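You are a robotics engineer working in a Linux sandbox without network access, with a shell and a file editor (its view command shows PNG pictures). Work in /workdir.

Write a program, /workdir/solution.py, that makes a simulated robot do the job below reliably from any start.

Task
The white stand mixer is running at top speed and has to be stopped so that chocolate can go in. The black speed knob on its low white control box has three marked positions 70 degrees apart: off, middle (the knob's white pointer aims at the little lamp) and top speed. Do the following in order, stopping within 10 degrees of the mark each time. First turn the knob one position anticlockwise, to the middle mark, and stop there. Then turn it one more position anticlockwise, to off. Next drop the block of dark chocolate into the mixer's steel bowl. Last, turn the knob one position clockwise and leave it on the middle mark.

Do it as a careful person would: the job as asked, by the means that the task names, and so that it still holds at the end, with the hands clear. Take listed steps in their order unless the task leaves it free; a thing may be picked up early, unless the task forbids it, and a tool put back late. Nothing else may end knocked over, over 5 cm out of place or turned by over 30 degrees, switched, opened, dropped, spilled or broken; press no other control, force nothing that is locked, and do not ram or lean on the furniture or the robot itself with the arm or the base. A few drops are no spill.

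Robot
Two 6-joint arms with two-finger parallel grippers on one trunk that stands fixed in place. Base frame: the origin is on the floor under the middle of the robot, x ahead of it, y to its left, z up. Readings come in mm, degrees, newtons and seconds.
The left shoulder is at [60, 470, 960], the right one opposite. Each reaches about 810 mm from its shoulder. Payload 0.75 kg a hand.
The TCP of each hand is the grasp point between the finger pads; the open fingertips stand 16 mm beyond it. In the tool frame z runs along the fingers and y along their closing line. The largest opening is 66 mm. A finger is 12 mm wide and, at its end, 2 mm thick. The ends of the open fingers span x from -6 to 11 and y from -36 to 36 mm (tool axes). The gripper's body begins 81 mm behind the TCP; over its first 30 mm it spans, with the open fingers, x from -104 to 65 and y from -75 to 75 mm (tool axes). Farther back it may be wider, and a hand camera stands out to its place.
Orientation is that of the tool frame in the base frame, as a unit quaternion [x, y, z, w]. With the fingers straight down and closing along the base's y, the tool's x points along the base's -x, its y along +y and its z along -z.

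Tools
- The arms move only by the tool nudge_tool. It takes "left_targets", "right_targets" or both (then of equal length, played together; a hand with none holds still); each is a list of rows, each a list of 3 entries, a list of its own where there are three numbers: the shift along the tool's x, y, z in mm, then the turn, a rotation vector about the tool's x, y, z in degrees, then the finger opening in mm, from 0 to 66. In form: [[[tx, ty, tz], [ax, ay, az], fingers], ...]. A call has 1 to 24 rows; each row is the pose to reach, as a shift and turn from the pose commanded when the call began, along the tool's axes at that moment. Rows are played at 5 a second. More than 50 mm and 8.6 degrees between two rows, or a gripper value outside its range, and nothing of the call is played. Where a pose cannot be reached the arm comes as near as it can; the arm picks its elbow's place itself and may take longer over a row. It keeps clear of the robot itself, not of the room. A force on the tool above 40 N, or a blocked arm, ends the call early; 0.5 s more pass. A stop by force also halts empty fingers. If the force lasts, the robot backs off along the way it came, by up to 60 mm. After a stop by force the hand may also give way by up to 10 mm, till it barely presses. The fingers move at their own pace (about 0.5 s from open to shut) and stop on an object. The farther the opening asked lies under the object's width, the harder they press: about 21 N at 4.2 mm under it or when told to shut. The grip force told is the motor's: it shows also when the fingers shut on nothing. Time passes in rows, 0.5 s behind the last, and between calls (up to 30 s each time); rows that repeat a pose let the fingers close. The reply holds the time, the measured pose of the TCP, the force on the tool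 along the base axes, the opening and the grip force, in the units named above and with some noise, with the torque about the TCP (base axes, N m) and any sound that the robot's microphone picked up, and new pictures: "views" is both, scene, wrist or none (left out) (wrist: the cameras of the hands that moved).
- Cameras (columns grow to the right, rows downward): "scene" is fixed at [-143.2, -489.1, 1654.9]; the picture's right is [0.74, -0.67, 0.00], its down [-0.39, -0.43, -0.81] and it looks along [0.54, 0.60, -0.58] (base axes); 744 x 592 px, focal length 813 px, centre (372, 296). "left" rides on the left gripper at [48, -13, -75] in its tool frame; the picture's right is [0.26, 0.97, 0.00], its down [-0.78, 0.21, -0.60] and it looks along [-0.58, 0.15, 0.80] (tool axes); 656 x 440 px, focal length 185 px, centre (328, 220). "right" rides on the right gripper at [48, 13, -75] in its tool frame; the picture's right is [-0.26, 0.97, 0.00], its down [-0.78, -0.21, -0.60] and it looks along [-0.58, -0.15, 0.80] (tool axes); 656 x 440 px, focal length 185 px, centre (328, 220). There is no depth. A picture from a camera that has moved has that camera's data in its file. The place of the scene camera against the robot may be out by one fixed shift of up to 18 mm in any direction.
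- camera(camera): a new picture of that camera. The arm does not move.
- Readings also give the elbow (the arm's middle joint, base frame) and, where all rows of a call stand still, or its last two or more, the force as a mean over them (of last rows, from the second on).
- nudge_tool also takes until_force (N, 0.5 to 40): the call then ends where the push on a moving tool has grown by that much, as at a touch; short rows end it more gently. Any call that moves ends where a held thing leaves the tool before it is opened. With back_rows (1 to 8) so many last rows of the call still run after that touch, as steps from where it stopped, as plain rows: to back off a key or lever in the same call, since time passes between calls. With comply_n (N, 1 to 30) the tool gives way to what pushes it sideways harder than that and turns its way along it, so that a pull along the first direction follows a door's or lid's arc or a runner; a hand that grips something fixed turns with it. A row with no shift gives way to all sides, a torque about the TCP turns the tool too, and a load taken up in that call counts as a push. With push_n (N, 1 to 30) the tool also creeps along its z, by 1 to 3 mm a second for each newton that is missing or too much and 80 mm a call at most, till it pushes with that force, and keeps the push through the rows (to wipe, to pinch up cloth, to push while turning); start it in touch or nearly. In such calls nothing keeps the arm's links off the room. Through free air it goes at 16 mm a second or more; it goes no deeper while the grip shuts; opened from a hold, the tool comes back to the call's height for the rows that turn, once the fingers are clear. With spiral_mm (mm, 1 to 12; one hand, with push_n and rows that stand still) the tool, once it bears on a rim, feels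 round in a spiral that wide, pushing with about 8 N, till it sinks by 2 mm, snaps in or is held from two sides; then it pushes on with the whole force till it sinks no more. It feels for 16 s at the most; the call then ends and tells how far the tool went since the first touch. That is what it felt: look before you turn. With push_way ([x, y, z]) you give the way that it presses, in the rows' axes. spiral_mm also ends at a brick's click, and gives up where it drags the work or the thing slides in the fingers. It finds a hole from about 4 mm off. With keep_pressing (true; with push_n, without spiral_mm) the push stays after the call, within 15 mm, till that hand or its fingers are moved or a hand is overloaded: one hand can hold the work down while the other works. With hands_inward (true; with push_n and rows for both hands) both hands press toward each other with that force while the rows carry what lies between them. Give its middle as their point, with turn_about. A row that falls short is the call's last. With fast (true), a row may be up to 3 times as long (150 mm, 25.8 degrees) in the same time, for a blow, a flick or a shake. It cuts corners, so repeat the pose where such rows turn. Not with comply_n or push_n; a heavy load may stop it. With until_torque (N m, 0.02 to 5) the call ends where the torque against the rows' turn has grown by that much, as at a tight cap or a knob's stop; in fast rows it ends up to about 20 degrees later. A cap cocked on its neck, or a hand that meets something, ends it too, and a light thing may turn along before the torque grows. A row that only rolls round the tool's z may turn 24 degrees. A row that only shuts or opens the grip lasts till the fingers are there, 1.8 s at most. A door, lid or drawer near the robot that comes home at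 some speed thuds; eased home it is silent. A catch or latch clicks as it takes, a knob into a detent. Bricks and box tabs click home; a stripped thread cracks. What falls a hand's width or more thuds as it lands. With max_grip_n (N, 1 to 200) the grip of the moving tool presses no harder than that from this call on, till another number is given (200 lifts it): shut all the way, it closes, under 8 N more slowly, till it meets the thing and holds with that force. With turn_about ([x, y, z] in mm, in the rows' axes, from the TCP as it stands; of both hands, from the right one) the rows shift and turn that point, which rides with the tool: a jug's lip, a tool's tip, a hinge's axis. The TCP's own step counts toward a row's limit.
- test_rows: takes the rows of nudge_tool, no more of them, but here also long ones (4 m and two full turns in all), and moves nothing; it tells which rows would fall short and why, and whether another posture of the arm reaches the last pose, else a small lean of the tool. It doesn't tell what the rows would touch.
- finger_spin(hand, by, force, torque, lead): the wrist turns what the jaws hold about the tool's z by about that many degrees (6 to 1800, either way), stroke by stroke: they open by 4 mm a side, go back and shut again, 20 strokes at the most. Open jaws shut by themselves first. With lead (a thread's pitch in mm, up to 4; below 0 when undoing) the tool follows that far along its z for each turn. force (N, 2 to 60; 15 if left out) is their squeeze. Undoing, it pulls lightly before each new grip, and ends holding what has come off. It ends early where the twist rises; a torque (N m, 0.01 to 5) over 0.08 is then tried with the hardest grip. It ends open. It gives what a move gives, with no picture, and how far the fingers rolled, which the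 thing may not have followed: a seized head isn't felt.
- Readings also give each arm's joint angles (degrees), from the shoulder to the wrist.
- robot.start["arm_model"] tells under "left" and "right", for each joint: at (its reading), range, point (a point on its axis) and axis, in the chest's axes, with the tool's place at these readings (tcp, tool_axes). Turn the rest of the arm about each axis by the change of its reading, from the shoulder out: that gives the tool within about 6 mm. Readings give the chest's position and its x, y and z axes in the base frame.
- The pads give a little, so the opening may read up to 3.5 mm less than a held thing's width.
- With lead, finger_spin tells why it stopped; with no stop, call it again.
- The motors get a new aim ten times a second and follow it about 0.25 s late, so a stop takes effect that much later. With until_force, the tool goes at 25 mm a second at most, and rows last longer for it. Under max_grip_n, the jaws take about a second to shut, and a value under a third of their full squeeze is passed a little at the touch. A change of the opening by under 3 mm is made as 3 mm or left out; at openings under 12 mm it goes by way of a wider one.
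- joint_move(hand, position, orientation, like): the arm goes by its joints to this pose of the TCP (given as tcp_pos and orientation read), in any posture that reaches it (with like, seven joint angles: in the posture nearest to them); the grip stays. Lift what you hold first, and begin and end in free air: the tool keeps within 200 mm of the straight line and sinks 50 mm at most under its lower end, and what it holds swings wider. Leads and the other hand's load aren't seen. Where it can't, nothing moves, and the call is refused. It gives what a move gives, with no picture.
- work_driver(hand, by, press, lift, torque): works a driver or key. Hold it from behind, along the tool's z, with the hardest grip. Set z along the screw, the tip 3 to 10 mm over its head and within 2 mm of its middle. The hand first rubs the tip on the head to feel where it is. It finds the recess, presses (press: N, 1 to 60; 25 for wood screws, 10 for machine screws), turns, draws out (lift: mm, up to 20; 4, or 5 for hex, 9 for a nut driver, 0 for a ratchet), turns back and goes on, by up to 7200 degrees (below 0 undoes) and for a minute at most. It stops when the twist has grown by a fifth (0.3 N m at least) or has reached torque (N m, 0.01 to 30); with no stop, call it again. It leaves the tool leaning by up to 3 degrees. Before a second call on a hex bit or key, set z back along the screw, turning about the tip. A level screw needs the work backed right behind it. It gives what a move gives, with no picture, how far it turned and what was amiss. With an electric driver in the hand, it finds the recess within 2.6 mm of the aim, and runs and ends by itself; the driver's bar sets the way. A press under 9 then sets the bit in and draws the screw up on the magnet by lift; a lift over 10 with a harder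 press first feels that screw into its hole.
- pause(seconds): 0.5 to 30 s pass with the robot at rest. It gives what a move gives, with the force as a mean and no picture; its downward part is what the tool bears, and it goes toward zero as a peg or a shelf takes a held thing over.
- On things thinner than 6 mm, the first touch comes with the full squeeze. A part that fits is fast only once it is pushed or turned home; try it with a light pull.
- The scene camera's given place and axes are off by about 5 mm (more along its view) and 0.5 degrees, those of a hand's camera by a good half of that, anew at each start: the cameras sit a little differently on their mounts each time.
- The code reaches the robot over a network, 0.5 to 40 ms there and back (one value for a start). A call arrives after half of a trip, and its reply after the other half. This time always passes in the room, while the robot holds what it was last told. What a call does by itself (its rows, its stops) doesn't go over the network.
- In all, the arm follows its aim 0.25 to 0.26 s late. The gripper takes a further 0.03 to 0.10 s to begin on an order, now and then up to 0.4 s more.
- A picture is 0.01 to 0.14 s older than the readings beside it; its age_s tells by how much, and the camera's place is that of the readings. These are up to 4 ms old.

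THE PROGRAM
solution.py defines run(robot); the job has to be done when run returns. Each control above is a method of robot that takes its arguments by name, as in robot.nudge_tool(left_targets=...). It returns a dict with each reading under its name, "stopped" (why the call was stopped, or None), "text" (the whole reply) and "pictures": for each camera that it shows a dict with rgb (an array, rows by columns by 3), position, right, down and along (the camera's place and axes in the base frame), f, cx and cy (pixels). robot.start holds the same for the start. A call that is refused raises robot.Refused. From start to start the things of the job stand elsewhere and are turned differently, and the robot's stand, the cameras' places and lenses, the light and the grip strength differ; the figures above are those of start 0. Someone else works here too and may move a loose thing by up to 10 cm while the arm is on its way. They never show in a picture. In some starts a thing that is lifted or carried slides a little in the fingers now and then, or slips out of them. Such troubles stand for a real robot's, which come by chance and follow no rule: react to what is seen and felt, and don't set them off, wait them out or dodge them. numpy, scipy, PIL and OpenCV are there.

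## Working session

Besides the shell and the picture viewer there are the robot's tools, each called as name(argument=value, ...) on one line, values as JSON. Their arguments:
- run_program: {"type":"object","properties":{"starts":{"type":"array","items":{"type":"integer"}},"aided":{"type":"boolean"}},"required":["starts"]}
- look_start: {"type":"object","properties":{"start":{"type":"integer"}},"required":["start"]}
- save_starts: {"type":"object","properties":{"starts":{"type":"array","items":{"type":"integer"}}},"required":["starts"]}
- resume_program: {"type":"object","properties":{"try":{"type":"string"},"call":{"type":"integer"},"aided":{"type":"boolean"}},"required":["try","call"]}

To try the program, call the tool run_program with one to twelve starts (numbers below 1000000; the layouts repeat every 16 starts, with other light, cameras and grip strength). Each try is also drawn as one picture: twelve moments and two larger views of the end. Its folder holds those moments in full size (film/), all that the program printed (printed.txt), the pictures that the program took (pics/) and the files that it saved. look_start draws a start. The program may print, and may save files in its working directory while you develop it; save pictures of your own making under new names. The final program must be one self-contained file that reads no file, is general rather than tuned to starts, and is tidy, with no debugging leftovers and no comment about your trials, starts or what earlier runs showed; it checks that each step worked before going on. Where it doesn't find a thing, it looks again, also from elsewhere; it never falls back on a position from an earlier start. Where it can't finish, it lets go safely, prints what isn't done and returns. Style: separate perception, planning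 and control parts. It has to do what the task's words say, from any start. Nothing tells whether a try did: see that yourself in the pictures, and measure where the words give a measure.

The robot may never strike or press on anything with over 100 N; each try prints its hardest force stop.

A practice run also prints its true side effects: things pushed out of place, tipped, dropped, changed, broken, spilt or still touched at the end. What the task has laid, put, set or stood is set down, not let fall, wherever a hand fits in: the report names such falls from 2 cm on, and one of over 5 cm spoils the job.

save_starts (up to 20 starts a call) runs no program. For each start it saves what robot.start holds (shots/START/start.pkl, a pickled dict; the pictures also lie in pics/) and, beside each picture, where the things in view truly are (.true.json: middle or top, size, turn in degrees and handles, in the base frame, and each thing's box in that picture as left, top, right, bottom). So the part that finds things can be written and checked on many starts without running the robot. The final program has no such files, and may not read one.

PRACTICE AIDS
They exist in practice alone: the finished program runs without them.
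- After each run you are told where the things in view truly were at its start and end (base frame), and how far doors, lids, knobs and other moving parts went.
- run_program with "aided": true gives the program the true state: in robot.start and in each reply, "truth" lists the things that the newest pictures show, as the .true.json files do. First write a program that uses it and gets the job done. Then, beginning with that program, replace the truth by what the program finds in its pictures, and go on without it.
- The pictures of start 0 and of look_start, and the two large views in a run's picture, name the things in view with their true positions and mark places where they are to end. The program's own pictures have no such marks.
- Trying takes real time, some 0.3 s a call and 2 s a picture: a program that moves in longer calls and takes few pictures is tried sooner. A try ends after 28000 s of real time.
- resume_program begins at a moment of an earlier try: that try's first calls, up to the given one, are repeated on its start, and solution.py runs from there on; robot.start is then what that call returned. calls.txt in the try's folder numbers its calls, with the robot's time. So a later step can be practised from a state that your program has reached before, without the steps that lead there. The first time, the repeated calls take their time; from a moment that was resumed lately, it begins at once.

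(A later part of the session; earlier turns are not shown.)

```bash
cd /workdir/dev; cat p2_see.py
```

```text
# ======================================================================================
# Perception
# ======================================================================================

# A convex body whose outline is looked for.  Its sign is 1 if it is darker than what lies
# around it, -1 if it is lighter and 0 if it may be either; count is the number of probes.
Shape = namedtuple("Shape", "points sign count weight")


def mixer_shapes(plate=PLATES[0]):
    """The parts that the mixer is known by, with one of its two name plates."""
    knob = [ring(KNOB_RADIUS - KNOB_EDGE * (1 - np.cos(a)), side * (KNOB_TOP - KNOB_EDGE * (1 - np.sin(a))))
            for a in np.radians([0, 30, 60, 90]) for side in (-1, 1)]
    return {
        "knob": Shape(np.vstack(knob), 1, 50, 1.0),
        "stem": Shape(np.vstack([ring(STEM_RADIUS, DIAL_LEVEL), ring(STEM_RADIUS, -KNOB_TOP)]), 1, 20, 1.0),
        "dial": Shape(ring(DIAL_RADIUS, DIAL_LEVEL, count=90), 0, 50, 0.5),
        "lamp": Shape(ring(LAMP_RADIUS, LAMP[2], LAMP[0]), 0, 16, 1.0),
        "plate": Shape(plate + PLATE_HALF * corners((-1, 1), (0,), (-1, 1)), 1, 40, 1.0),
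    }


def sample(image, uv):
    """The image's values at these pixels, 0 outside it."""
    uv = np.asarray(uv, np.float32)
    flat = uv.reshape(-1, uv.shape[-2], 2)
    values = cv2.remap(image, flat[..., 0], flat[..., 1], cv2.INTER_LINEAR)
    return values.reshape(uv.shape[:-1] + image.shape[2:])


def blur(image, sigma):
    return cv2.GaussianBlur(image, (0, 0), sigma)


class View:
    """A picture with its camera; free marks the pixels that the hand does not cover."""

    def __init__(self, picture):
        self.rgb = blur(np.asarray(picture["rgb"], np.float32), 0.6)
        self.grey = self.rgb.mean(2)
        self.free = np.ones_like(self.grey)
        axes = np.column_stack([picture[name] for name in ("right", "down", "along")])
        self.pose = Pose(picture["position"], Rotation.from_matrix(axes).as_matrix())
        self.focal = picture["f"]
        self.centre = np.array([picture["cx"], picture["cy"]]) - 0.5

    def depth(self, points):
        return self.pose.local(points)[..., 2]

    def project(self, points):
        seen = self.pose.local(points)
        return self.centre + self.focal * seen[..., :2] / np.maximum(seen[..., 2:], 1.0)

    def rays(self, uv):
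        """The directions of these pixels, scaled to unit depth."""
        flat = (np.asarray(uv, float) - self.centre) / self.focal
        return np.concatenate([flat, np.ones_like(flat[..., :1])], -1) @ self.pose.R.T

    def on_level(self, uv, z):
        rays = self.rays(uv)
        return self.pose.p + rays * (z - self.pose.p[2]) / rays[..., 2:]

    def paint(self, mask, points, value):
        """Fills the outline of a convex body in a mask."""
        hull = cv2.convexHull(self.project(points).round().astype(np.int32))
        return cv2.fillConvexPoly(mask, hull, value)

    def cover_hand(self, tool, opening):
        """Marks the fingers and the gripper's body as not free."""
        half = opening / 2
        base = corners((-22, 36), (half - 1, half + 30), (-34, -60))
        blade = np.vstack([corners((-3.5, 8.5), (half - 0.7, half + 3), (17,)),
                           corners((-22, 24), (half + 1.5, half + 25), (-42,))])
        slide = corners((-22, 30), (half - 6, half + 40), (-58, -70))
        for part, side in itertools.product((base, blade, slide), (-1, 1)):
            self.paint(self.free, tool(part * (1, side, 1)), 0)
        self.free[int(0.9 * len(self.free)):] = 0


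# ---- fitting outlines ----------------------------------------------------------------

def outline(view, pose, shape):
    """Points of a shape on its outline, in its own frame, and the outline's normals."""
    points = shape.points
    if view.depth(pose(points)).min() < 10:
        return np.zeros((0, 3)), np.zeros((0, 2))
    uv = view.project(pose(points))
    first = cv2.convexHull(uv.astype(np.float32), returnPoints=False).ravel()
    second = np.roll(first, -1)
    sides = uv[second] - uv[first]
    lengths = np.linalg.norm(sides, axis=1) + 1e-9
    ends = np.cumsum(lengths)
    at = (np.arange(shape.count) + 0.5) / shape.count * ends[-1]
    k = np.searchsorted(ends, at)
    share = ((ends[k] - at) / lengths[k])[:, None]
    normals = np.column_stack([sides[k, 1], -sides[k, 0]]) / lengths[k, None]
    return points[first[k]] * share + points[second[k]] * (1 - share), normals


def find_edges(view, image, uv, normals, sign, reach):
    """For each probe: how far out its edge lies, whether there is one, whether it is in view."""
    steps = np.arange(-reach - 1, reach + 1.01, 0.5)
    lines = uv[:, None] + steps[:, None] * normals[:, None]
    profile, free = sample(image, lines), sample(view.free, lines) > 0.99
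    slope = profile[:, 2:] - profile[:, :-2]
    slope = (slope * sign if sign else np.abs(slope)) * (free[:, 2:] & free[:, :-2])
    low, mid, high, steps = slope[:, :-2], slope[:, 1:-1], slope[:, 2:], steps[2:-2]
    peaks = mid * ((mid >= low) & (mid > high) & (low > 0) & (high > 0))
    best = np.arange(len(uv)), np.argmax(peaks * np.exp(-0.5 * (steps / reach) ** 2), 1)
    between = (high - low)[best] / np.maximum((2 * mid - low - high)[best], 1e-6)
    found = peaks[best] > (6.0 if sign else 2.5)
    return steps[best[1]] + 0.25 * np.clip(between, -1, 1), found, free[:, free.shape[1] // 2]


Fit = namedtuple("Fit", "x pose support")


def fit_outlines(views, shapes, place, spread, reaches, start=None, image=lambda view: view.grey):
    """Moves a thing, placed at place(x), until its outlines lie on the pictures' edges.

    x is expected within spread of zero.  Edges are looked for within each of the reaches
    (pixels) in turn.  The support tells, for each shape, what share of it lies on an edge.
    """
    spread = np.asarray(spread, float)
    x = np.zeros(len(spread)) if start is None else np.array(start, float)
    images = [image(view) for view in views]
    for reach in reaches:
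        probes = []
        for (view, values), (name, shape) in itertools.product(zip(views, images), shapes.items()):
            points, normals = outline(view, place(x), shape)
            if len(points):
                uv = view.project(place(x)(points))
                offset, found, _ = find_edges(view, values, uv, normals, shape.sign, reach)
                edges = uv + offset[:, None] * normals
                probes.append((name, view, points[found], normals[found], edges[found]))
        if not probes:
            return Fit(x, place(x), dict.fromkeys(shapes, 0.0))

        def misses(trial):
            pose = place(trial)
            return np.concatenate([((view.project(pose(points)) - edges) * normals).sum(1)
                                   for _, view, points, normals, edges in probes])

        names = np.concatenate([[probe[0]] * len(probe[2]) for probe in probes])
        trust = np.array([shapes[name].weight for name in names]) ** 2
        for _ in range(3):
            miss = misses(x)
            slopes = np.column_stack([(misses(x + step) - miss) / 0.01 for step in np.eye(len(x)) * 0.01])
            weighted = slopes.T * trust / (1 + (4 * miss / reach) ** 2)
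            x = x - np.linalg.solve(weighted @ slopes + np.diag(spread ** -2), weighted @ miss + x / spread ** 2)
    close = np.abs(misses(x)) < 0.9
    support = {name: close[names == name].sum() / (shape.count * len(views)) for name, shape in shapes.items()}
    return Fit(x, place(x), support)


def best_start(views, shapes, place, trials, limit=25.0):
    """The trial x at which the shapes' outlines meet the most edges."""
    scores = np.zeros(len(trials))
    poses = [place(x) for x in trials]
    for view in views:
        smooth = blur(view.grey, 1.0)
        gradient = np.dstack(np.gradient(smooth)[::-1]) * view.free[..., None]
        for shape in shapes:
            points, normals = outline(view, place(np.zeros(trials.shape[1])), shape)
            if len(points):
                uv = view.project(np.array([pose(points) for pose in poses]))
                slope = (sample(gradient, uv) * normals).sum(-1)
                scores += np.clip(slope * shape.sign if shape.sign else np.abs(slope), -limit, limit).sum(1)
    return trials[np.argmax(scores)]


def grid(radius, step, first, second):
    """Trials on a square grid that two directions in the space of x span."""
    steps = np.arange(-radius, radius + step / 2, step)
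    return np.array([a * np.asarray(first) + b * np.asarray(second) for a in steps for b in steps])


# ---- the hand's camera ---------------------------------------------------------------

def find_mount(picture, tool, opening):
    """The true place of the hand's camera in the tool frame, from where the fingertips show."""
    view = View(picture)
    view.pose = tool.inverse() @ view.pose
    half = opening / 2
    tip = np.vstack([corners((-2.4, 7.5), (half, half + 1.7), (16,)),
                     corners((-12.1, 13.8), (half + 2.5, half + 14), (-14,))])
    shapes = {side: Shape(tip * (1, side, 1), 1, 70, 1.0) for side in (-1, 1)}
    start = best_start([view], shapes.values(), Pose, grid(10, 1, *view.pose.R.T[:2]))
    fit = fit_outlines([view], shapes, Pose, [4, 4, 4], (8, 5, 3, 2, 2), start)
    return view.pose.shifted(-fit.x) if min(fit.support.values()) > 0.35 else None


# ---- the mixer -----------------------------------------------------------------------

def knob_candidates(view, count=30):
    """Where round dark spots in light surroundings would lie, were they as large as the knob."""
    light = np.log(cv2.morphologyEx(view.grey, cv2.MORPH_OPEN, np.ones((3, 3))) + 15)
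    sigmas = 2.4 * 1.25 ** np.arange(9)
    stack = np.array([blur(light, 1.6 * s) - blur(light, s) for s in sigmas]) * view.free
    level, row, column = np.nonzero((stack == ndimage.maximum_filter(stack, (3, 7, 7))) & (stack > 0.06))
    if not len(level):
        return []
    middles, radii = np.column_stack([column, row]).astype(float), 1.9 * sigmas[level]
    circle = ring(1, 0, count=16)[:, :2] * radii[:, None, None]
    contrast = (np.percentile(sample(light, middles[:, None] + 1.6 * circle), 25, axis=1)
                - np.median(sample(light, middles[:, None] + 0.5 * circle), axis=1))
    places = view.pose.p + view.rays(middles) * (view.focal * KNOB_RADIUS / radii)[:, None]
    near = np.linalg.norm(places - WORK_MIDDLE, axis=1) < WORK_RADIUS
    return [places[k] for k in np.argsort(-contrast) if near[k] and contrast[k] > 0.2][:count]


def stands_on_dial(view, knob):
    """Whether a knob at this place is dark and has an evenly light dial around it."""
    around = view.project(knob + ring(31, DIAL_LEVEL, count=24))
    hidden = np.linalg.norm(around - view.project(knob), axis=1) < 1.3 * view.focal * KNOB_RADIUS / view.depth(knob)
    dial = sample(view.grey * view.free, around[~hidden]) if (~hidden).sum() > 8 else np.zeros(1)
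    dim, bright = np.percentile(dial, (25, 85))
    return bright < 1.4 * dim and np.median(sample(view.grey, view.project(knob + ring(10, 0)))) < 0.6 * dim


def mixer_guesses(view, spot, plate):
    """Places and yaws, for a knob on the sight line through spot, that explain plate and lamp."""
    rim = np.array([(x, 0, z) for x in (-0.8, -0.4, 0, 0.4, 0.8) for z in (-1, 1)] + [(-1, 0, 0), (1, 0, 0)])
    border, outward = plate + rim * PLATE_HALF, rim * (np.abs(rim) == 1)
    probes = np.vstack([border + 6 * outward, border - 5 * outward, ring(16, LAMP[2], LAMP[0], 6), LAMP])
    sight = spot - view.pose.p
    yaws = np.arange(0.0, 360.0, 3.0)
    yaws = yaws[np.sign(plate[1] - WHISK[1]) * heading(yaws + 90) @ sight < 0]
    knobs = view.pose.p + np.geomspace(0.65, 1.55, 75)[:, None] * sight
    uv = view.project(knobs[:, None, None] + np.array([upright((0, 0, 0), yaw)(probes) for yaw in yaws]))
    values, free = sample(np.log(view.grey + 15), uv), sample(view.free, uv) > 0.99
    darker = (np.clip(values[..., :12] - values[..., 12:24], -0.6, 0.6) * free[..., :12] * free[..., 12:24]).mean(-1)
    lighter = (values[..., 30] - np.median(values[..., 24:30], -1)) * free[..., 24:].all(-1)
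    lighter = np.clip(lighter - values[..., 24:30].std(-1), -0.15, 0.15)
    best = {np.unravel_index(np.argmax(score), score.shape) for score in (darker + lighter, lighter + 0.05 * darker)}
    return [(knobs[i], yaws[j]) for i, j in best]


def find_mixer(view, tilt):
    """The mixer's pose, from a dark knob on a dial with the lamp or a name plate in its place.

    The camera may lean by about tilt from where it is read, and so may the pose that is found.
    """
    best, best_score = None, 2.9
    for spot, plate in itertools.product(knob_candidates(view), PLATES):
        for knob, yaw in mixer_guesses(view, spot, plate):
            if not stands_on_dial(view, knob):
                continue

            def place(x):
                return Pose(knob + x[:3], turn((x[4], x[5], 0)) @ turn(UP * (yaw + x[3])))

            fit = fit_outlines([view], mixer_shapes(plate), place, [20, 20, 20, 8, tilt, tilt], (4, 3, 3, 2, 2))
            support, score = fit.support, sum(fit.support.values())
            if min(support["knob"], max(support["lamp"], support["plate"])) > 0.65 and score > best_score:
                best, best_score = fit.pose, score
    return best


def locate_hand(view, tool, shift, tilt):
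    """The tool's true pose, from how the mixer shows in its camera; None if it does not show.

    The view and tool are in the mixer's frame as believed so far, off by about shift and tilt.
    """
    def corrected(x):
        return Pose(tool.p + x[:3], tool.R @ turn(x[3:]))

    def place(x):
        return tool @ corrected(x).inverse()

    distance = np.linalg.norm(view.pose.p)
    side = np.cross(view.pose.p, UP)
    side /= np.linalg.norm(side)
    step = 1.5 * distance / view.focal
    trials = grid(3 * shift + 4 * step, step, np.r_[side, 0, 0, 0], np.r_[np.cross(view.pose.p / distance, side), 0, 0, 0])
    shapes, spread = mixer_shapes(), [shift] * 3 + [tilt] * 3
    start = best_start([view], [shapes["knob"], shapes["stem"]], place, trials)
    bold = {name: shape for name, shape in shapes.items() if name != "dial"}
    start = fit_outlines([view], bold, place, spread, (8, 5), start).x
    fit = fit_outlines([view], shapes, place, spread, (4, 3, 2, 2), start)
    return corrected(fit.x) if fit.support["knob"] > 0.5 else None


def pointer_angle(view):
    """The white pointer's angle from the lamp, or None if it does not show."""
    angles = np.arange(-180.0, 180.0)
    spokes = heading(angles)[:, None] * np.linspace(6, 12.5, 14)[:, None] + UP * POINTER_LEVEL
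    light = sample(view.grey, view.project(spokes)).mean(1)
    best, dark = np.argmax(light), np.median(light)
    if light[best] < dark + 25:
        return None
    away = wrap(angles - angles[best])
    weights = np.maximum(light - (dark + light[best]) / 2, 0) * (np.abs(away) < 35)
    return float(angles[best] + weights @ away / weights.sum())

POINTER_LEVEL = 5.2
```

```bash
cd /workdir/dev; cat p3_plan.py
```

```text
# ======================================================================================
# Planning (all in the mixer's frame)
# ======================================================================================

class Kinematics:
    """The right arm with its elbow up.  Joints: base, shoulder, elbow and three of the wrist."""

    def __init__(self, start):
        chest = Pose(start["chest position"], np.transpose(start["chest axes"]))
        model = start["arm_model"]["right"]
        chain = chest([model["point"][1], model["point"][3], model["point"][5], model["tcp"]])
        self.shoulder = chain[0]
        self.upper, self.fore, self.hand = np.linalg.norm(np.diff(chain, axis=0), axis=1)

    def wrist(self, pose):
        """The wrist's middle as seen from the shoulder."""
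        return pose.p - self.hand * pose.R[:, 2] - self.shoulder

    def joints(self, pose):
        wrist = self.wrist(pose)
        span = min(np.linalg.norm(wrist), self.upper + self.fore - 0.01)
        at_shoulder = np.arccos((self.upper ** 2 + span ** 2 - self.fore ** 2) / (2 * self.upper * span))
        at_elbow = np.arccos((self.upper ** 2 + self.fore ** 2 - span ** 2) / (2 * self.upper * self.fore))
        lean = np.arctan2(np.hypot(*wrist[:2]), wrist[2]) - at_shoulder
        arm = np.r_[bearing(wrist), np.degrees([lean, np.pi - at_elbow])]
        forearm = Rotation.from_euler("ZY", (arm[0], arm[1] + arm[2]), degrees=True)
        return np.r_[arm, (forearm.inv() * Rotation.from_matrix(pose.R)).as_euler("ZYZ", degrees=True)]

    def pose(self, q):
        upper = Rotation.from_euler("ZY", q[:2], degrees=True)
        forearm = Rotation.from_euler("ZY", (q[0], q[1] + q[2]), degrees=True)
        tool = forearm * Rotation.from_euler("ZYZ", q[3:], degrees=True)
        reach = upper.apply(UP * self.upper) + forearm.apply(UP * self.fore) + tool.apply(UP * self.hand)
        return Pose(self.shoulder + reach, tool.as_matrix())

    def reaches(self, pose):
        """Whether the arm gets there, not quite stretched and with its wrist bent."""
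        if not 200 < np.linalg.norm(self.wrist(pose)) < self.upper + self.fore - 14:
            return False
        q = self.joints(pose)
        return q[1] < 76 and abs(q[3]) < 120 and 14 < q[4] < 120 and abs(q[5]) < 165


def skin(first, second, pitch):
    """Points on the surface of a body between two rectangles (x0, x1, y0, y1, z)."""
    layers = np.linspace(first, second, int(abs(first[4] - second[4]) / pitch) + 2)
    points = []
    for k, (x0, x1, y0, y1, z) in enumerate(layers):
        xs, ys = (np.linspace(a, b, int((b - a) / pitch) + 2) for a, b in ((x0, x1), (y0, y1)))
        layer = corners(xs, ys, (z,))
        on_edge = np.isin(layer[:, 0], xs[[0, -1]]) | np.isin(layer[:, 1], ys[[0, -1]])
        points.append(layer if k in (0, len(layers) - 1) else layer[on_edge])
    return np.vstack(points)


def hand_points(opening):
    """Points on the hand's surface in the tool frame: fingers, rail, cameras and wrist."""
    h = opening / 2
    side = np.vstack([skin((-2.5, 7.5, h, h + 2, 16), (-12, 14, h, h + 14, -14), 10),
                      skin((-12, 14, h, h + 14, -14), (-18, 33, h, h + 24, -50), 15),
                      skin((-18, 33, h, h + 24, -50), (-17, 25, h, h + 25, -81), 15),
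                      skin((-17, 21, 40, 75, -81), (-17, 21, 40, 75, -108), 12)])
    return np.vstack([side, side * (1, -1, 1),
                      skin((-26, 32, -40, 40, -81), (-26, 32, -40, 40, -108), 20),
                      skin((-106, -26, -22, 22, -97), (-106, -26, -22, 22, -140), 16),
                      skin((32, 65, 3, 25, -70), (32, 65, 3, 25, -92), 12),
                      skin((-32, 32, -34, 34, -108), (-32, 32, -34, 34, -235), 24)])


def chocolate_points():
    x, y, z = CHOCOLATE / 2
    return skin((-x, x, -y, y, -z), (-x, x, -y, y, z), 12)


def to_box(points, low, high, rounding=0.0):
    """The distance to a box; below zero inside it."""
    out = np.maximum(np.asarray(low) - points, points - np.asarray(high)) + rounding
    return np.linalg.norm(np.maximum(out, 0), axis=-1) + np.minimum(out.max(-1), 0) - rounding


def to_post(points, axis, radius, bottom, top):
    """The distance to an upright cylinder."""
    away = np.hypot(points[..., 0] - axis[0], points[..., 1] - axis[1])
    return to_box(np.stack([away, points[..., 2]], -1), (-radius, bottom), (radius, top))


class World:
    """What the hand has to keep clear of, and what the arm reaches."""

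    # The mixer's boxes: two corners and the rounding of the edges.
    CONTROL_BOX = ((-48, -45, TABLE_LEVEL - 10), (90, 45, DIAL_LEVEL), 8)
    BODY = [((-125, 45, TABLE_LEVEL - 10), (235, 265, BASE_LEVEL), 8),  # base
            ((125, 90, BASE_LEVEL), (225, 215, 200), 8),  # column
            ((-83, 93, 199), (225, 217, 304), 18),  # head
            ((-130, 114, 246), (-70, 196, 262), 6)]  # the head's handle

    def __init__(self, kinematics, mixer):
        self.kinematics = kinematics
        self.mixer = mixer
        self.bowl = WHISK.copy()  # a point on the bowl's axis, at level 0
        self.handle = None  # the bearing of the bowl's handle, if it is known to be on this side
        self.carton = None  # the pose of the carton's foot

    def reaches(self, pose):
        return self.kinematics.reaches(self.mixer @ pose)

    def to_bowl(self, points):
        away, z = np.hypot(*np.moveaxis(points - self.bowl, -1, 0)[:2]), points[..., 2]
        wall = np.interp(z, (BASE_LEVEL, -21, 9, RIM_LEVEL), (63, 86, 98, RIM_RADIUS))
        gap = np.hypot(away - wall, np.maximum(z - RIM_LEVEL, 0)) - 3
        if self.handle is None:
            return gap
        return np.minimum(gap, to_box(upright(self.bowl, self.handle).local(points), (100, -6, 6), (149, 6, 86)))

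    def to_whisk(self, points):
        balloon = np.interp(points[..., 2], (20, 90), (35, 7))
        shaft = np.hypot(points[..., 0] - WHISK[0], points[..., 1] - WHISK[1]) - balloon
        return np.minimum(np.maximum(shaft, points[..., 2] - 199), to_post(points, WHISK, 35, 178, 199))

    def to_tall(self, points):
        """The distance to everything but the table and the control box with its knob."""
        gaps = [self.to_bowl(points), self.to_whisk(points)]
        gaps += [to_box(points, *part) for part in self.BODY]
        if self.carton is not None:
            half = CARTON_SIDE / 2
            gaps.append(to_box(self.carton.local(points), (-half, -half, 0), (half, half, CARTON_HEIGHT)))
        return np.minimum.reduce(gaps)

    def to_low(self, points):
        """The distance to the control box and its knob."""
        return np.minimum(to_box(points, *self.CONTROL_BOX), to_post(points, (0, 0), KNOB_RADIUS, DIAL_LEVEL, KNOB_TOP))

    def clearance(self, poses, points):
        """The least gap between these points of the tool, at these poses, and anything."""
        placed = np.array([pose(points) for pose in poses])
        return min(self.to_tall(placed).min(), self.to_low(placed).min(), placed[..., 2].min() - TABLE_LEVEL)


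def between(first, last, pitch=20.0, swing=5.0):
    """Poses from just after first to last, at most pitch and swing apart."""
    twist = turn_of(last.R @ first.R.T)
    count = int(max(np.linalg.norm(last.p - first.p) / pitch, np.linalg.norm(twist) / swing)) + 1
    return [Pose(first.p + (last.p - first.p) * t, turn(twist * t) @ first.R) for t in np.arange(1, count + 1) / count]


def through(stops, **steps):
    return [pose for first, last in zip(stops, stops[1:]) for pose in between(first, last, **steps)]


def plan_route(world, first, last, points, wanted=25.0):
    """Poses from first to last by the plainest way that is clear, else by the clearest way."""
    wanted = min(wanted, world.clearance([first, last], points) - 1)
    ways = [[first, last]]
    for level, back in itertools.product((0, 110, 160, 210, 260), ((0, 0), (0, -50), (-50, -50), (-100, -110))):
        raised = [Pose((*(pose.p[:2] + back), max(pose.p[2], level)), pose.R) for pose in (first, last)]
        ways += [[first, raised[0], last], [first, raised[1], last], [first, *raised, last]]
    ways.sort(key=lambda way: sum(np.linalg.norm(b.p - a.p) for a, b in zip(way, way[1:])))
    best, best_gap = None, min(wanted, 4.0)
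    for way in ways:
        poses = through(way)
        gap = world.clearance(poses, points)
        if gap > best_gap and all(world.reaches(pose) for pose in poses[2:]):
            best, best_gap = poses, gap
            if gap >= wanted:
                break
    return best


def within_reach(world, pose):
    """The pose, drawn toward the shoulder as far as the arm needs it."""
    inward = world.mixer.local(world.kinematics.shoulder) - pose.p
    inward *= (1, 1, 0) / np.linalg.norm(inward[:2])
    drawn = (pose.shifted(inward * step) for step in range(0, 200, 5))
    return next((trial for trial in drawn if world.reaches(trial)), pose)


# ---- turning the knob ----------------------------------------------------------------

KNOB_OPENING = 48.0
KNOB_GRIP = np.array([2.5, 0.0, 4.0])  # the point of the tool that lies on the knob's axis

PERCH = 70.0  # how far back from the knob the hand comes and goes

Hold = namedtuple("Hold", "tilt azimuth lean")
Stroke = namedtuple("Stroke", "first last gap")


def at_knob(hold, back=0.0):
    """The tool's pose around the knob, or this far back on its way in, where it tilts less."""
    tilt = hold.tilt - max(hold.tilt - 38, 0) * back / PERCH
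    axes = turn(heading(hold.azimuth) * hold.lean) @ leaning(tilt, hold.azimuth)
    way_out = -leaning(20, hold.azimuth)[:, 2]
    return Pose(way_out * back + UP * 0.15 * abs(hold.lean) - axes @ KNOB_GRIP, axes)


def stroke_poses(stroke):
    count = int(abs(stroke.last.azimuth - stroke.first.azimuth) / 3.5) + 2
    return [at_knob(Hold(*hold)) for hold in np.linspace(stroke.first, stroke.last, count)]


def plan_stroke(world, sweep):
    """How to hold the knob to turn it by sweep, or by a part of that where room is short."""
    points = hand_points(KNOB_OPENING)
    body = points[:, 2] < -30
    tilts, azimuths, leans = np.arange(25.0, 71.0, 5.0), np.arange(-200.0, -20.0, 2.5), (0.0, 8.0)

    @functools.cache
    def gap(i, j, lean, back):
        pose = at_knob(Hold(tilts[i], azimuths[j], lean), back)
        if not world.reaches(pose):
            return -np.inf
        placed = pose(points)
        return min(world.to_tall(placed).min(), world.to_low(placed[body]).min() + 5)

    for parts, enough in ((1, 8.0), (2, 8.0), (3, 3.0)):
        steps = int(np.ceil(abs(sweep) / parts / 2.5))
        best, best_merit = None, -np.inf
        for lean, i, k, j in itertools.product(leans, range(len(tilts)), range(len(tilts)), range(len(azimuths) - steps)):
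            middle = azimuths[j] + 1.25 * steps
            cost = (0.1 * abs((tilts[i] + tilts[k]) / 2 - 35) + 0.15 * abs(tilts[i] - tilts[k]) + 0.5 * lean
                    + 0.03 * abs(middle + 115))
            needed = max(enough, best_merit + cost)
            if needed >= 20 or abs(tilts[i] - tilts[k]) > 1.5 * steps:
                continue
            checks = [(round(i + (k - i) * n / steps), j + n, lean, 0.0) for n in range(steps + 1)]
            checks += [(*end[:3], PERCH * share) for end in (checks[0], checks[-1]) for share in (0.3, 0.6, 1.0)]
            if all(gap(*check) > needed for check in checks):
                room, half = min(gap(*check) for check in checks), abs(sweep) / parts / 2
                ends = [Hold(tilts[i], middle - half, lean), Hold(tilts[k], middle + half, lean)]
                best, best_merit = Stroke(*(ends if sweep > 0 else ends[::-1]), room), min(room, 20) - cost
        if best:
            return best
    return None


# ---- taking and dropping the chocolate -----------------------------------------------

PINCH = np.array([2.5, 0.0, 9.0])  # the point of the tool that comes over the chocolate's middle

Grasp = namedtuple("Grasp", "pose opening width way_out gap")


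def plan_grasp(world, chocolate):
    """How to take the chocolate by two of its sides, and the way to come and go."""
    floor = chocolate(chocolate_points())[:, 2].min()
    options = []
    for side, twist, tilt, lean in itertools.product(
            range(4), (0, -12, 12, -24, 24), (-25, -12, 0, 15, 30, 40, 50), (0, -6, 6, -12, 12)):
        width = CHOCOLATE[1 - side % 2]
        opening = min(width + 18 + 0.3 * abs(twist), FULL_OPENING)
        azimuth = bearing(chocolate.R[:, 0]) + 90 * side + twist
        cost = (20 * (side % 2) + 0.25 * abs(twist) + 0.6 * abs(lean) + 0.1 * abs(tilt - 12)
                + 0.03 * abs(wrap(azimuth + 135)))
        if side % 2 == 0 or twist == lean == 0:
            options.append((cost, width, opening, turn(heading(azimuth) * lean) @ leaning(tilt, azimuth)))
    best, best_merit = None, -np.inf
    for cost, width, opening, axes in sorted(options, key=lambda option: option[0]):
        if 18 - cost <= best_merit:
            break
        points = hand_points(opening)
        tips = points[:, 2] > -5
        pose = Pose(chocolate.p - axes @ PINCH, axes)
        pose = pose.shifted(UP * (floor + 2.5 - pose(points[tips])[:, 2].min()))
        if not world.reaches(pose):
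            continue
        for share in (0.5, 1.0, 0.0):
            way_out = UP * (1 - share) - axes[:, 2] * share
            way_out /= way_out[2]
            poses = [pose.shifted(way_out * height) for height in (0, 20, 40, 60, 80)]
            placed = np.array([step(points) for step in poses])
            gaps = np.minimum(world.to_tall(placed), world.to_low(placed))
            gap = min(gaps[:, ~tips].min(), 2 * gaps[:, tips].min(), placed[:, ~tips, 2].min() - TABLE_LEVEL + 5)
            if gap > 2 and min(gap, 18) - cost > best_merit and world.reaches(poses[-1]):
                best, best_merit = Grasp(pose, opening, width, way_out, gap), min(gap, 18) - cost
    return best


Drop = namedtuple("Drop", "outside over release gap")


def plan_drop(world, held):
    """Poses beside the bowl, over it and in its mouth, for the chocolate held at this pose."""
    load = held(chocolate_points())
    points = np.vstack([hand_points(FULL_OPENING), load])
    spots = world.bowl + np.vstack([ring(radius, RIM_LEVEL + 15, count=36) for radius in range(36, 80, 7)])
    from_whisk = np.linalg.norm((spots - WHISK)[:, :2], axis=1)
    options = []
    for tilt, azimuth in itertools.product((50, 60, 70, 80), range(-180, -59, 10)):
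        axes = leaning(tilt, azimuth)
        around = (load - held.p) @ axes.T
        inside = RIM_RADIUS - np.linalg.norm((spots[:, None] + around - world.bowl)[..., :2], axis=-1).max(1)
        merits = 0.7 * np.minimum(inside, 22) + 0.3 * np.minimum(from_whisk, 65) - 0.1 * abs(tilt - 55)
        for k in np.nonzero((inside > 9) & (from_whisk > 28) & (spots[:, 1] < WHISK[1] + 30))[0]:
            for higher in (0, 10):
                over = Pose(spots[k] + UP * (higher - around[:, 2].min()) - axes @ held.p, axes)
                options.append((merits[k] - 0.1 * higher, over, heading(float(azimuth))))
    best, best_merit = None, -np.inf
    for merit, over, back in sorted(options, key=lambda option: -option[0]):
        if merit + 16 <= best_merit:
            break
        outside = over.shifted(110 * back + 15 * UP)
        if not world.reaches(over) or world.clearance([over], points) <= max(best_merit - merit, 6):
            continue
        gap = world.clearance([outside, *between(outside, over)], points)
        if gap > 6 and merit + min(gap, 16) > best_merit and world.reaches(outside):
            best, best_merit = Drop(outside, over, over, gap), merit + min(gap, 16)
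    if best is None:
        return None
    for depth in range(5, 75, 5):
        lower = best.over.shifted(-UP * depth)
        if not world.reaches(lower) or world.clearance([lower], points) < 11:
            break
        best = best._replace(release=lower)
    return best
```

```bash
cd /workdir/dev; cat p4_ctl.py; cat p5_aid.py; cat util.py e1.py e3.py show.py
```

```text
# ======================================================================================
# Control
# ======================================================================================

class Unfinished(Exception):
    """The job cannot be carried on."""


class Halted(Exception):
    """A move was stopped before its end."""


class Arm:
    """Moves the right hand through true poses in the base frame, and takes its pictures.

    Friction makes each joint trail its command by an angle that depends on the way it turns,
    so the commands lead by that angle; the angle is learnt further from every free move.
    """

    LEADS = ((-0.2, -2.1, -0.4, 0.4, -0.4, -0.4), (0.0, 0.05, 0.4, 0.7, 0.1, 0.1))  # joint falling, rising
    SHOULDER_SAG = -0.004  # more lead for each mm that the wrist is farther out than 450 mm

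    def __init__(self, robot):
        self.robot = robot
        self.kinematics = Kinematics(robot.start)
        self.leads = np.array(self.LEADS)
        self.rising = np.ones(6, int)
        self.shift, self.bend = np.zeros(3), np.eye(3)  # from the read pose to the true one
        self.opening = FULL_OPENING
        self.take(robot.start)
        self.command = self.read
        self.given_mount = self.mount = self.read.inverse() @ View(robot.start["pictures"]["right"]).pose

    def take(self, reply):
        self.read = Pose(reply["right_tcp_pos"], Rotation.from_quat(reply["right_orientation"]).as_matrix())
        self.width = reply["right_grip_width"]

    @property
    def pose(self):
        return Pose(self.read.p + self.shift, self.read.R @ self.bend)

    def correct(self, true):
        """Takes note of where the tool truly is now."""
        self.shift, self.bend = true.p - self.read.p, self.read.R.T @ true.R

    def led(self, pose):
        """The command that brings the joints to this read pose."""
        lead = self.leads[self.rising, np.arange(6)]
        lead[1] += self.SHOULDER_SAG * (np.hypot(*self.kinematics.wrist(pose)[:2]) - 450)
        return self.kinematics.pose(self.kinematics.joints(pose) + lead)

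    def play(self, commands):
        """Sends commanded poses as rows; a stop leaves the command where the arm has come to."""
        for first in range(0, len(commands), 24):
            part = commands[first:first + 24]
            steps = [self.command.inverse() @ pose for pose in part]
            reply = self.robot.nudge_tool(right_targets=[[s.p.tolist(), turn_of(s.R).tolist(), self.opening] for s in steps])
            self.take(reply)
            self.command = part[-1]
            if reply["stopped"] or "out of reach" in reply["text"]:
                self.command = self.read
                raise Halted(reply["stopped"] or "out of reach")

    def follow(self, poses, free=True):
        """Moves through the poses; free tells that the hand touches nothing."""
        anchor, driven = self.kinematics.joints(self.read), np.zeros(6, bool)
        commands = [self.command]
        for true in poses:
            pose = Pose(true.p - self.shift, true.R @ self.bend.T)
            goal = self.kinematics.joints(pose)
            moves = np.abs(goal - anchor) > 0.08
            self.rising = np.where(moves, goal > anchor, self.rising)
            anchor, driven = np.where(moves, goal, anchor), driven | moves
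            commands += between(commands[-1], self.led(pose), 45.0, 8.0)
        self.play(commands[1:] + commands[-1:])
        if free:
            miss = np.clip(goal - self.kinematics.joints(self.read), -1, 1) * driven
            self.leads[self.rising, np.arange(6)] += 0.9 * miss
            self.leads[1 - self.rising, np.arange(6)] += 0.4 * miss

    def settle(self, goal, within):
        """Corrects the last few millimetres."""
        for _ in range(3):
            if np.linalg.norm(self.pose.p - goal.p) > within:
                self.follow([goal])

    def grip(self, opening):
        """Sets the opening, which is kept through later moves, and tells what it has come to."""
        self.opening = float(opening)
        self.play([self.command] * 2)
        return self.width

    def picture(self):
        """A picture of the hand's camera; the readings are brought up to its moment."""
        picture = self.robot.camera(camera="right")["pictures"]["right"]
        self.read = View(picture).pose @ self.given_mount.inverse()
        return picture

    def view(self, picture, frame):
        """The picture just taken, with its camera placed in this frame."""
        view, tool = View(picture), frame.inverse() @ self.pose
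        view.pose = tool @ self.mount
        view.cover_hand(tool, self.width)
        return view


class Job:
    """The steps of the job, each checked before the next begins."""

    # High above the space before the robot, in the base frame: place, tilt and azimuth.
    SEARCH = [((300, -420, 1180), 35, -125), ((300, -290, 1230), 25, -135), ((330, -400, 1240), 30, -105),
              ((270, -400, 1240), 30, -160)]
    # Looks at the bowl and at the table beside the control box, in the mixer's frame.
    BOWL_LOOKS = [((-45, -85, 190), 32, -108), ((-115, -35, 175), 35, -135)]
    TABLE_LOOKS = [((-95, -95, 170), 8, -135), ((-150, -20, 170), 8, -135), ((-60, -190, 180), 8, -150),
                   ((-20, -60, 170), 12, -115)]

    def __init__(self, robot):
        self.robot = robot
        self.arm = Arm(robot)
        self.world = None
        self.load = None  # the pose of the held chocolate in the tool frame

    # ---- moving and looking ----------------------------------------------------------

    @property
    def tool(self):
        return self.world.mixer.inverse() @ self.arm.pose

    def move(self, poses, within=None, free=True):
        poses = [self.world.mixer @ pose for pose in poses]
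        self.arm.follow(poses, free)
        if within:
            self.arm.settle(poses[-1], within)

    def travel(self, goal, within=None):
        points = hand_points(self.arm.width)
        if self.load is not None:
            points = np.vstack([points, self.load(chocolate_points())])
        route = plan_route(self.world, self.tool, goal, points)
        if route is None:
            raise Unfinished("there is no clear way for the hand")
        self.move(route, within)

    def look(self, doubt=(3.0, 1.0)):
        """A view from the hand, and whether the mixer in it has told the hand's true pose."""
        picture = self.arm.picture()
        true = locate_hand(self.arm.view(picture, self.world.mixer), self.tool, *doubt)
        if true is not None:
            self.arm.correct(self.world.mixer @ true)
        return self.arm.view(picture, self.world.mixer), true is not None

    def look_from(self, place, tilt, azimuth):
        self.travel(within_reach(self.world, Pose(place, leaning(tilt, azimuth))))
        return self.look(doubt=(5.0, 2.0))

    # ---- finding the things ----------------------------------------------------------

    def find_the_mixer(self):
        arm, pictures = self.arm, [self.robot.start["pictures"]["right"]]
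        for place, tilt, azimuth in self.SEARCH:
            arm.follow(between(arm.pose, Pose(place, leaning(tilt, azimuth)), 30.0, 6.0))
            pictures.append(arm.picture())
            lightest = dict(pictures[-1], rgb=np.max([picture["rgb"] for picture in pictures], 0))
            arm.mount = find_mount(lightest, arm.read, arm.width) or arm.mount
            in_scene = find_mixer(View(self.robot.camera(camera="scene")["pictures"]["scene"]), 0.5)
            seen = in_scene or find_mixer(arm.view(pictures[-1], Pose()), 3.0)
            if seen is None:
                continue
            self.world = World(arm.kinematics, upright(seen.p, bearing(seen.R[:, 0])))
            place, tilt, azimuth = self.BOWL_LOOKS[0]
            self.travel(within_reach(self.world, Pose(np.add(place, (0, -20, 10)), leaning(tilt, azimuth))))
            near = find_mixer(arm.view(arm.picture(), Pose()), 3.0)
            if near is not None:
                self.world.mixer = upright(near.p, bearing((in_scene or near).R[:, 0]))
                return
        raise Unfinished("the mixer was not found")

    def survey(self):
        """Finds the bowl with its handle and the carton."""
        views = [self.look_from(*look)[0] for look in self.BOWL_LOOKS + self.TABLE_LOOKS[:1]]
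        self.see_things(views)
        return views

    # ---- the knob --------------------------------------------------------------------

    def read_pointer(self, hold):
        """Backs off above the knob and reads its angle."""
        for azimuth in (hold.azimuth, -115.0, -140.0):
            self.travel(within_reach(self.world, at_knob(Hold(30.0, azimuth, 0.0), 95.0)))
            view, located = self.look()
            angle = pointer_angle(view) if located else None
            if angle is not None:
                return angle
        raise Unfinished("the knob's pointer cannot be seen")

    def make_stroke(self, stroke):
        self.arm.grip(KNOB_OPENING)
        self.travel(at_knob(stroke.first, PERCH))
        self.look()
        self.move(between(self.tool, at_knob(stroke.first, 35.0), 12.0), within=4.0)
        self.look(doubt=(2.0, 0.7))
        self.move(between(self.tool, at_knob(stroke.first), 8.0), within=1.8)
        if abs(self.arm.grip(0) - 2 * KNOB_RADIUS) < 4:
            self.move(stroke_poses(stroke)[1:], free=False)
            hold = stroke.last
        else:
            hold = stroke.first
        self.arm.grip(KNOB_OPENING)
        self.move(through([self.tool, at_knob(hold, 35.0), at_knob(hold, PERCH)], pitch=12.0))
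        return hold

    def set_knob(self, mark):
        """Turns the knob to a mark, lets go of it and sees that it is there."""
        hold = Hold(30.0, -115.0, 0.0)
        for _ in range(8):
            sweep = mark - self.read_pointer(hold)
            if abs(sweep) < 4.5:
                return
            stroke = plan_stroke(self.world, sweep)
            if stroke is None:
                raise Unfinished("there is no room to turn the knob")
            hold = self.make_stroke(stroke)
        raise Unfinished("the knob does not come to its mark")

    # ---- the chocolate ---------------------------------------------------------------

    def pick(self, chocolate):
        grasp = plan_grasp(self.world, chocolate)
        self.arm.grip(grasp.opening)
        self.travel(grasp.pose.shifted(80 * grasp.way_out))
        self.look()
        self.move(between(self.tool, grasp.pose.shifted(32 * grasp.way_out), 12.0), within=3.0)
        self.look()
        self.move(between(self.tool, grasp.pose, 8.0), within=2.0)
        self.arm.grip(0)
        self.load = self.tool.inverse() @ chocolate
        self.move(between(self.tool, grasp.pose.shifted(80 * grasp.way_out), 12.0))

    def drop(self):
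        drop = plan_drop(self.world, self.load)
        if drop is None:
            raise Unfinished("no drop")
        self.travel(drop.outside, within=5.0)
        self.arm.picture()
        self.move(between(self.tool, drop.over, 12.0), within=3.0)
        self.arm.picture()
        self.move(between(self.tool, drop.release, 8.0))
        self.robot.camera(camera="scene")
        self.arm.grip(FULL_OPENING)
        self.load = None
        self.move(through([self.tool, drop.over, drop.outside], pitch=12.0))

import pickle
class Log:
    def __init__(s,robot):
        s.r=robot; s.log=[('start',{},robot.start,None)]; s.start=robot.start; s.Refused=robot.Refused; s.job=None; s.truth={}
        s.see(robot.start)
    def see(s,o): s.truth.update({t['name']:t for t in o.get('truth') or []})
    def __getattr__(s,n):
        f=getattr(s.r,n)
        def g(**k):
            o=f(**k); s.see(o); j=s.job; a=j.arm
            s.log.append((n,k,o,dict(shift=a.shift,bend=a.bend,mount=(a.mount.p,a.mount.R),gm=(a.given_mount.p,a.given_mount.R),mixer=j.world and (j.world.mixer.p,j.world.mixer.R),width=a.width,tag=getattr(j,'tag','')))); return o
        return g
    def note(s,**k): s.log.append(('note',k,{},None))
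    def dump(s): pickle.dump(s.log,open('log.pkl','wb'))
class Aided(Job):
    def K(s): return np.array(s.robot.truth['cream mixer speed dial']['handles'][0])-[0,0,.7]
    def see_things(s,views):
        T=s.robot.truth; b=T['cream mixer bowl']; w=s.world
        w.bowl=(np.array(b['centre'])+23*heading(b['yaw'])-s.K())*[1,1,0]; w.handle=b['yaw']+180
        c=T['single cream carton']; w.carton=upright((*(c['centre']-s.K())[:2],TABLE_LEVEL),c['yaw'])
    def move(s,poses,within=None,free=True):
        Job.move(s,poses,within,free); s.robot.note(err=s.tool.p-poses[-1].p,rot=turn_of(s.tool.R@poses[-1].R.T),within=within,free=free)
    def read_pointer(s,hold):
        s.tag='pointer'; a=Job.read_pointer(s,hold); s.tag=''; print('ptr %.1f/%.1f'%(a,70-s.robot.truth['cream mixer speed dial']['now']),end=' '); return a
    def make_stroke(s,st):
        s.tag='stroke'; h=Job.make_stroke(s,st); s.tag=''; return h
def run(robot):
    r=Log(robot); j=r.job=Aided(r)
    try:
        j.find_the_mixer(); j.tag='survey'; j.survey(); j.set_knob(MIDDLE); j.set_knob(OFF)
        j.tag='survey'; j.survey(); c=r.truth['chocolate block']; j.tag='pick'
        j.pick(upright(np.array(c['centre'])-j.K()+[0,0,.5],c['yaw'])); print('w',j.arm.width,end=' '); j.tag='drop'; j.drop()
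        j.tag='inside'; j.look_from((-20,-30,200),45,-108); robot.camera(camera='scene'); print('choc',r.truth['chocolate block']['centre'],end=' ')
        j.tag='survey'; j.survey(); j.set_knob(MIDDLE); j.look_from(*j.BOWL_LOOKS[0]); r.pause(seconds=5)
    except (Unfinished,Halted) as e: print('FAIL',j.tag,repr(e))
    finally: r.dump()
import json,pickle,numpy as np,cv2
from PIL import Image
def start(i): return pickle.load(open(f'/workdir/shots/{i}/start.pkl','rb'))
def truth(i,cam='scene'): return {t['name']:t for t in json.load(open(f'/workdir/shots/{i}/pics/000_{cam}.true.json'))['things']}
def proj(c,P):
    P=np.asarray(P,float); d=P-np.array(c['position'])
    z=d@np.array(c['along'])
    return np.stack([c['cx']+c['f']*(d@np.array(c['right']))/z,c['cy']+c['f']*(d@np.array(c['down']))/z],-1)
def ray(c,uv):
    uv=np.asarray(uv,float)
    d=np.array(c['along'])+((uv[...,0:1]-c['cx'])*np.array(c['right'])+(uv[...,1:2]-c['cy'])*np.array(c['down']))/c['f']
    return d/np.linalg.norm(d,axis=-1,keepdims=True)
def onz(c,uv,z):
    d=ray(c,uv); p=np.array(c['position'])
    return p+d*((z-p[2])/d[...,2:3])
def crop(rgb,cx,cy,w,h,s,interp=cv2.INTER_CUBIC):
    M=np.array([[s,0,-(cx-w/2)*s],[0,s,-(cy-h/2)*s]],float)
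    return cv2.warpAffine(rgb,M,(int(w*s),int(h*s)),flags=interp)
def tile(ims,n):
    h=max(i.shape[0] for i in ims); w=max(i.shape[1] for i in ims)
    R=(len(ims)+n-1)//n
    o=np.zeros((R*h,n*w,3),np.uint8)
    for k,i in enumerate(ims):
        if i.ndim==2: i=np.dstack([i]*3)
        o[(k//n)*h:(k//n)*h+i.shape[0],(k%n)*w:(k%n)*w+i.shape[1]]=i
    return o
def save(a,p): Image.fromarray(a).save(p)
RUNS=[1,2,4,5,7,8,10,11,12,13,14,15]
def log(run,i): return pickle.load(open(f'/workdir/runs/{run:03d}_start{i}/log.pkl','rb'))
def wrist(i,run=4):
    return [(o['pictures']['right'],o) for n,k,o in log(run,i)[1:] if 'right' in o.get('pictures',{})]
from sol import *
import util as U, time, pickle
np.set_printoptions(suppress=True,linewidth=200,precision=1)
def tool(o,h='right'): return Pose(o[h+'_tcp_pos'],Rotation.from_quat(o[h+'_orientation']).as_matrix())
def Ktrue(i): return np.array(U.truth(i)['cream mixer speed dial']['handles'][0])-[0,0,.7]
def show(M,i): return 'None' if M is None else str(np.r_[M.p-Ktrue(i),bearing(M.R[:,0])].round().astype(int))
def frames(run,i):
    """(call, tag, view in the believed mixer frame, tool, truth dict, picture) for each wrist picture"""
    out=[]; n_=0; T={}
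    for n,k,o,s in U.log(run,i):
        if n not in('note','start'): n_+=1
        T={**T,**{t['name']:t for t in o.get('truth') or []}}
        if n=='camera' and s['mixer']:
            M=Pose(*s['mixer']); c=o['pictures'][k['camera']]; v=View(c)
            if k['camera']=='right':
                rd=v.pose@Pose(*s['gm']).inverse(); t=M.inverse()@Pose(rd.p+s['shift'],rd.R@s['bend']); v.pose=t@Pose(*s['mount']); v.cover_hand(t,s['width'])
                out.append(dict(n=n_,tag=s['tag'],v=v,tool=t,T=T,pic=c,mount=Pose(*s['mount']),w=s['width'],M=M))
            else: out.append(dict(n=n_,tag='scene',v=v,T=T,pic=c,M=M))
    return out
def relocate(f,d=(5,2)):
    t=locate_hand(f['v'],f['tool'],*d)
    if t is not None: f['tool']=t; f['v'].pose=t@f['mount']
    return t is not None
if __name__=='__main__':
    mounts=pickle.load(open('mounts.pkl','rb')) if 0 else None
    for i in range(20):
        t=time.time(); s='%2d scene %s'%(i,show(find_mixer(View(U.start(i)['pictures']['scene']),.5),i))
        if i in U.RUNS:
            L=U.log(4,i); s+=' home '+show(find_mixer(View(L[1][2]['pictures']['scene']),.5),i)
            W=U.wrist(i); c,o=W[1]; T=tool(o); m=find_mount(c,T,66); m0=find_mount(W[0][0],tool(W[0][1]),66)
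            v=View(c)
            v.pose=T@m; v.cover_hand(T,66); s+=' wrist '+show(find_mixer(v,3),i)
            for j in(3,4):
                c,o=W[j]; T=tool(o); v=View(c); v.pose=T@m; v.cover_hand(T,66); s+=' v%d '%j+show(find_mixer(v,3),i)
        print(s,'%.1fs'%(time.time()-t))
from e1 import *
import calib
def trueworld(i):
    T=U.truth(i); K=Ktrue(i); w=World(Kinematics(U.start(i)),Pose(K)); b=T['cream mixer bowl']
    w.bowl=np.r_[calib.bowlc(b)-K[:2],0]; w.handle=b['yaw']+180; w.carton=upright((-35,-185,TABLE_LEVEL),0)
    c=T['chocolate block']; return w,upright(np.array(c['centre'])-K+[0,0,.5],c['yaw'])
def ta(P):
    b=-P.R[:,2]; return 't%d az%d'%(np.degrees(np.arccos(b[2])),bearing(P.R[:,1])+90-360*(bearing(P.R[:,1])>0))
if __name__=='__main__':
  for i in range(16):
    w,c=trueworld(i); t=time.time(); s=plan_stroke(w,70); t1=time.time(); g=plan_grasp(w,c); t2=time.time()
    d=g and plan_drop(w,g.pose.inverse()@c); t3=time.time()
    print(i,'bowl',w.bowl[:2].round().astype(int),'h%d'%wrap(w.handle),'| S',s and np.r_[s.first,s.last[:2],s.gap].round().astype(int).tolist(),'| G',g and '%s lean %d tw %d w%d gap %d'%(ta(g.pose),np.degrees(g.pose.R[2,1]),(bearing(g.pose.R[:,1])-bearing(c.R[:,1])+45)%90-45,g.width,g.gap),'| D',d and '%s %s dz%d gap %d q5 %d'%(ta(d.over),d.release.p.round().astype(int),d.over.p[2]-d.release.p[2],d.gap,w.kinematics.joints(w.mixer@d.over)[4]),'%.1f %.1f %.1f'%(t1-t,t2-t1,t3-t2))
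import sys,util as U,numpy as np
np.set_printoptions(suppress=True,linewidth=200,precision=1)
L=U.log(int(sys.argv[1]),int(sys.argv[2])); a,b=(map(int,sys.argv[3:5])) if len(sys.argv)>3 else (0,999)
n_=0
for n,k,o,s in L[1:]:
    if n!='note': n_+=1
    if not a<=n_<=b: continue
    if n=='note': print('    ',{x:(y.round(1).tolist() if hasattr(y,'round') else y) for x,y in k.items() if y is not None})
    elif n=='nudge_tool':
        ex=[l for l in o['text'].split('\n') if not l.startswith(('left_','right_','time','chest','right joints','left joints'))]
        print(n_,s['tag'],len(k['right_targets']),'F',np.round(o['right_force']).astype(int),'w',o['right_grip_width'],o['stopped'] or '',ex or '')
    else: print(n_,n,k.get('camera',''),'shift',s['shift'])
```

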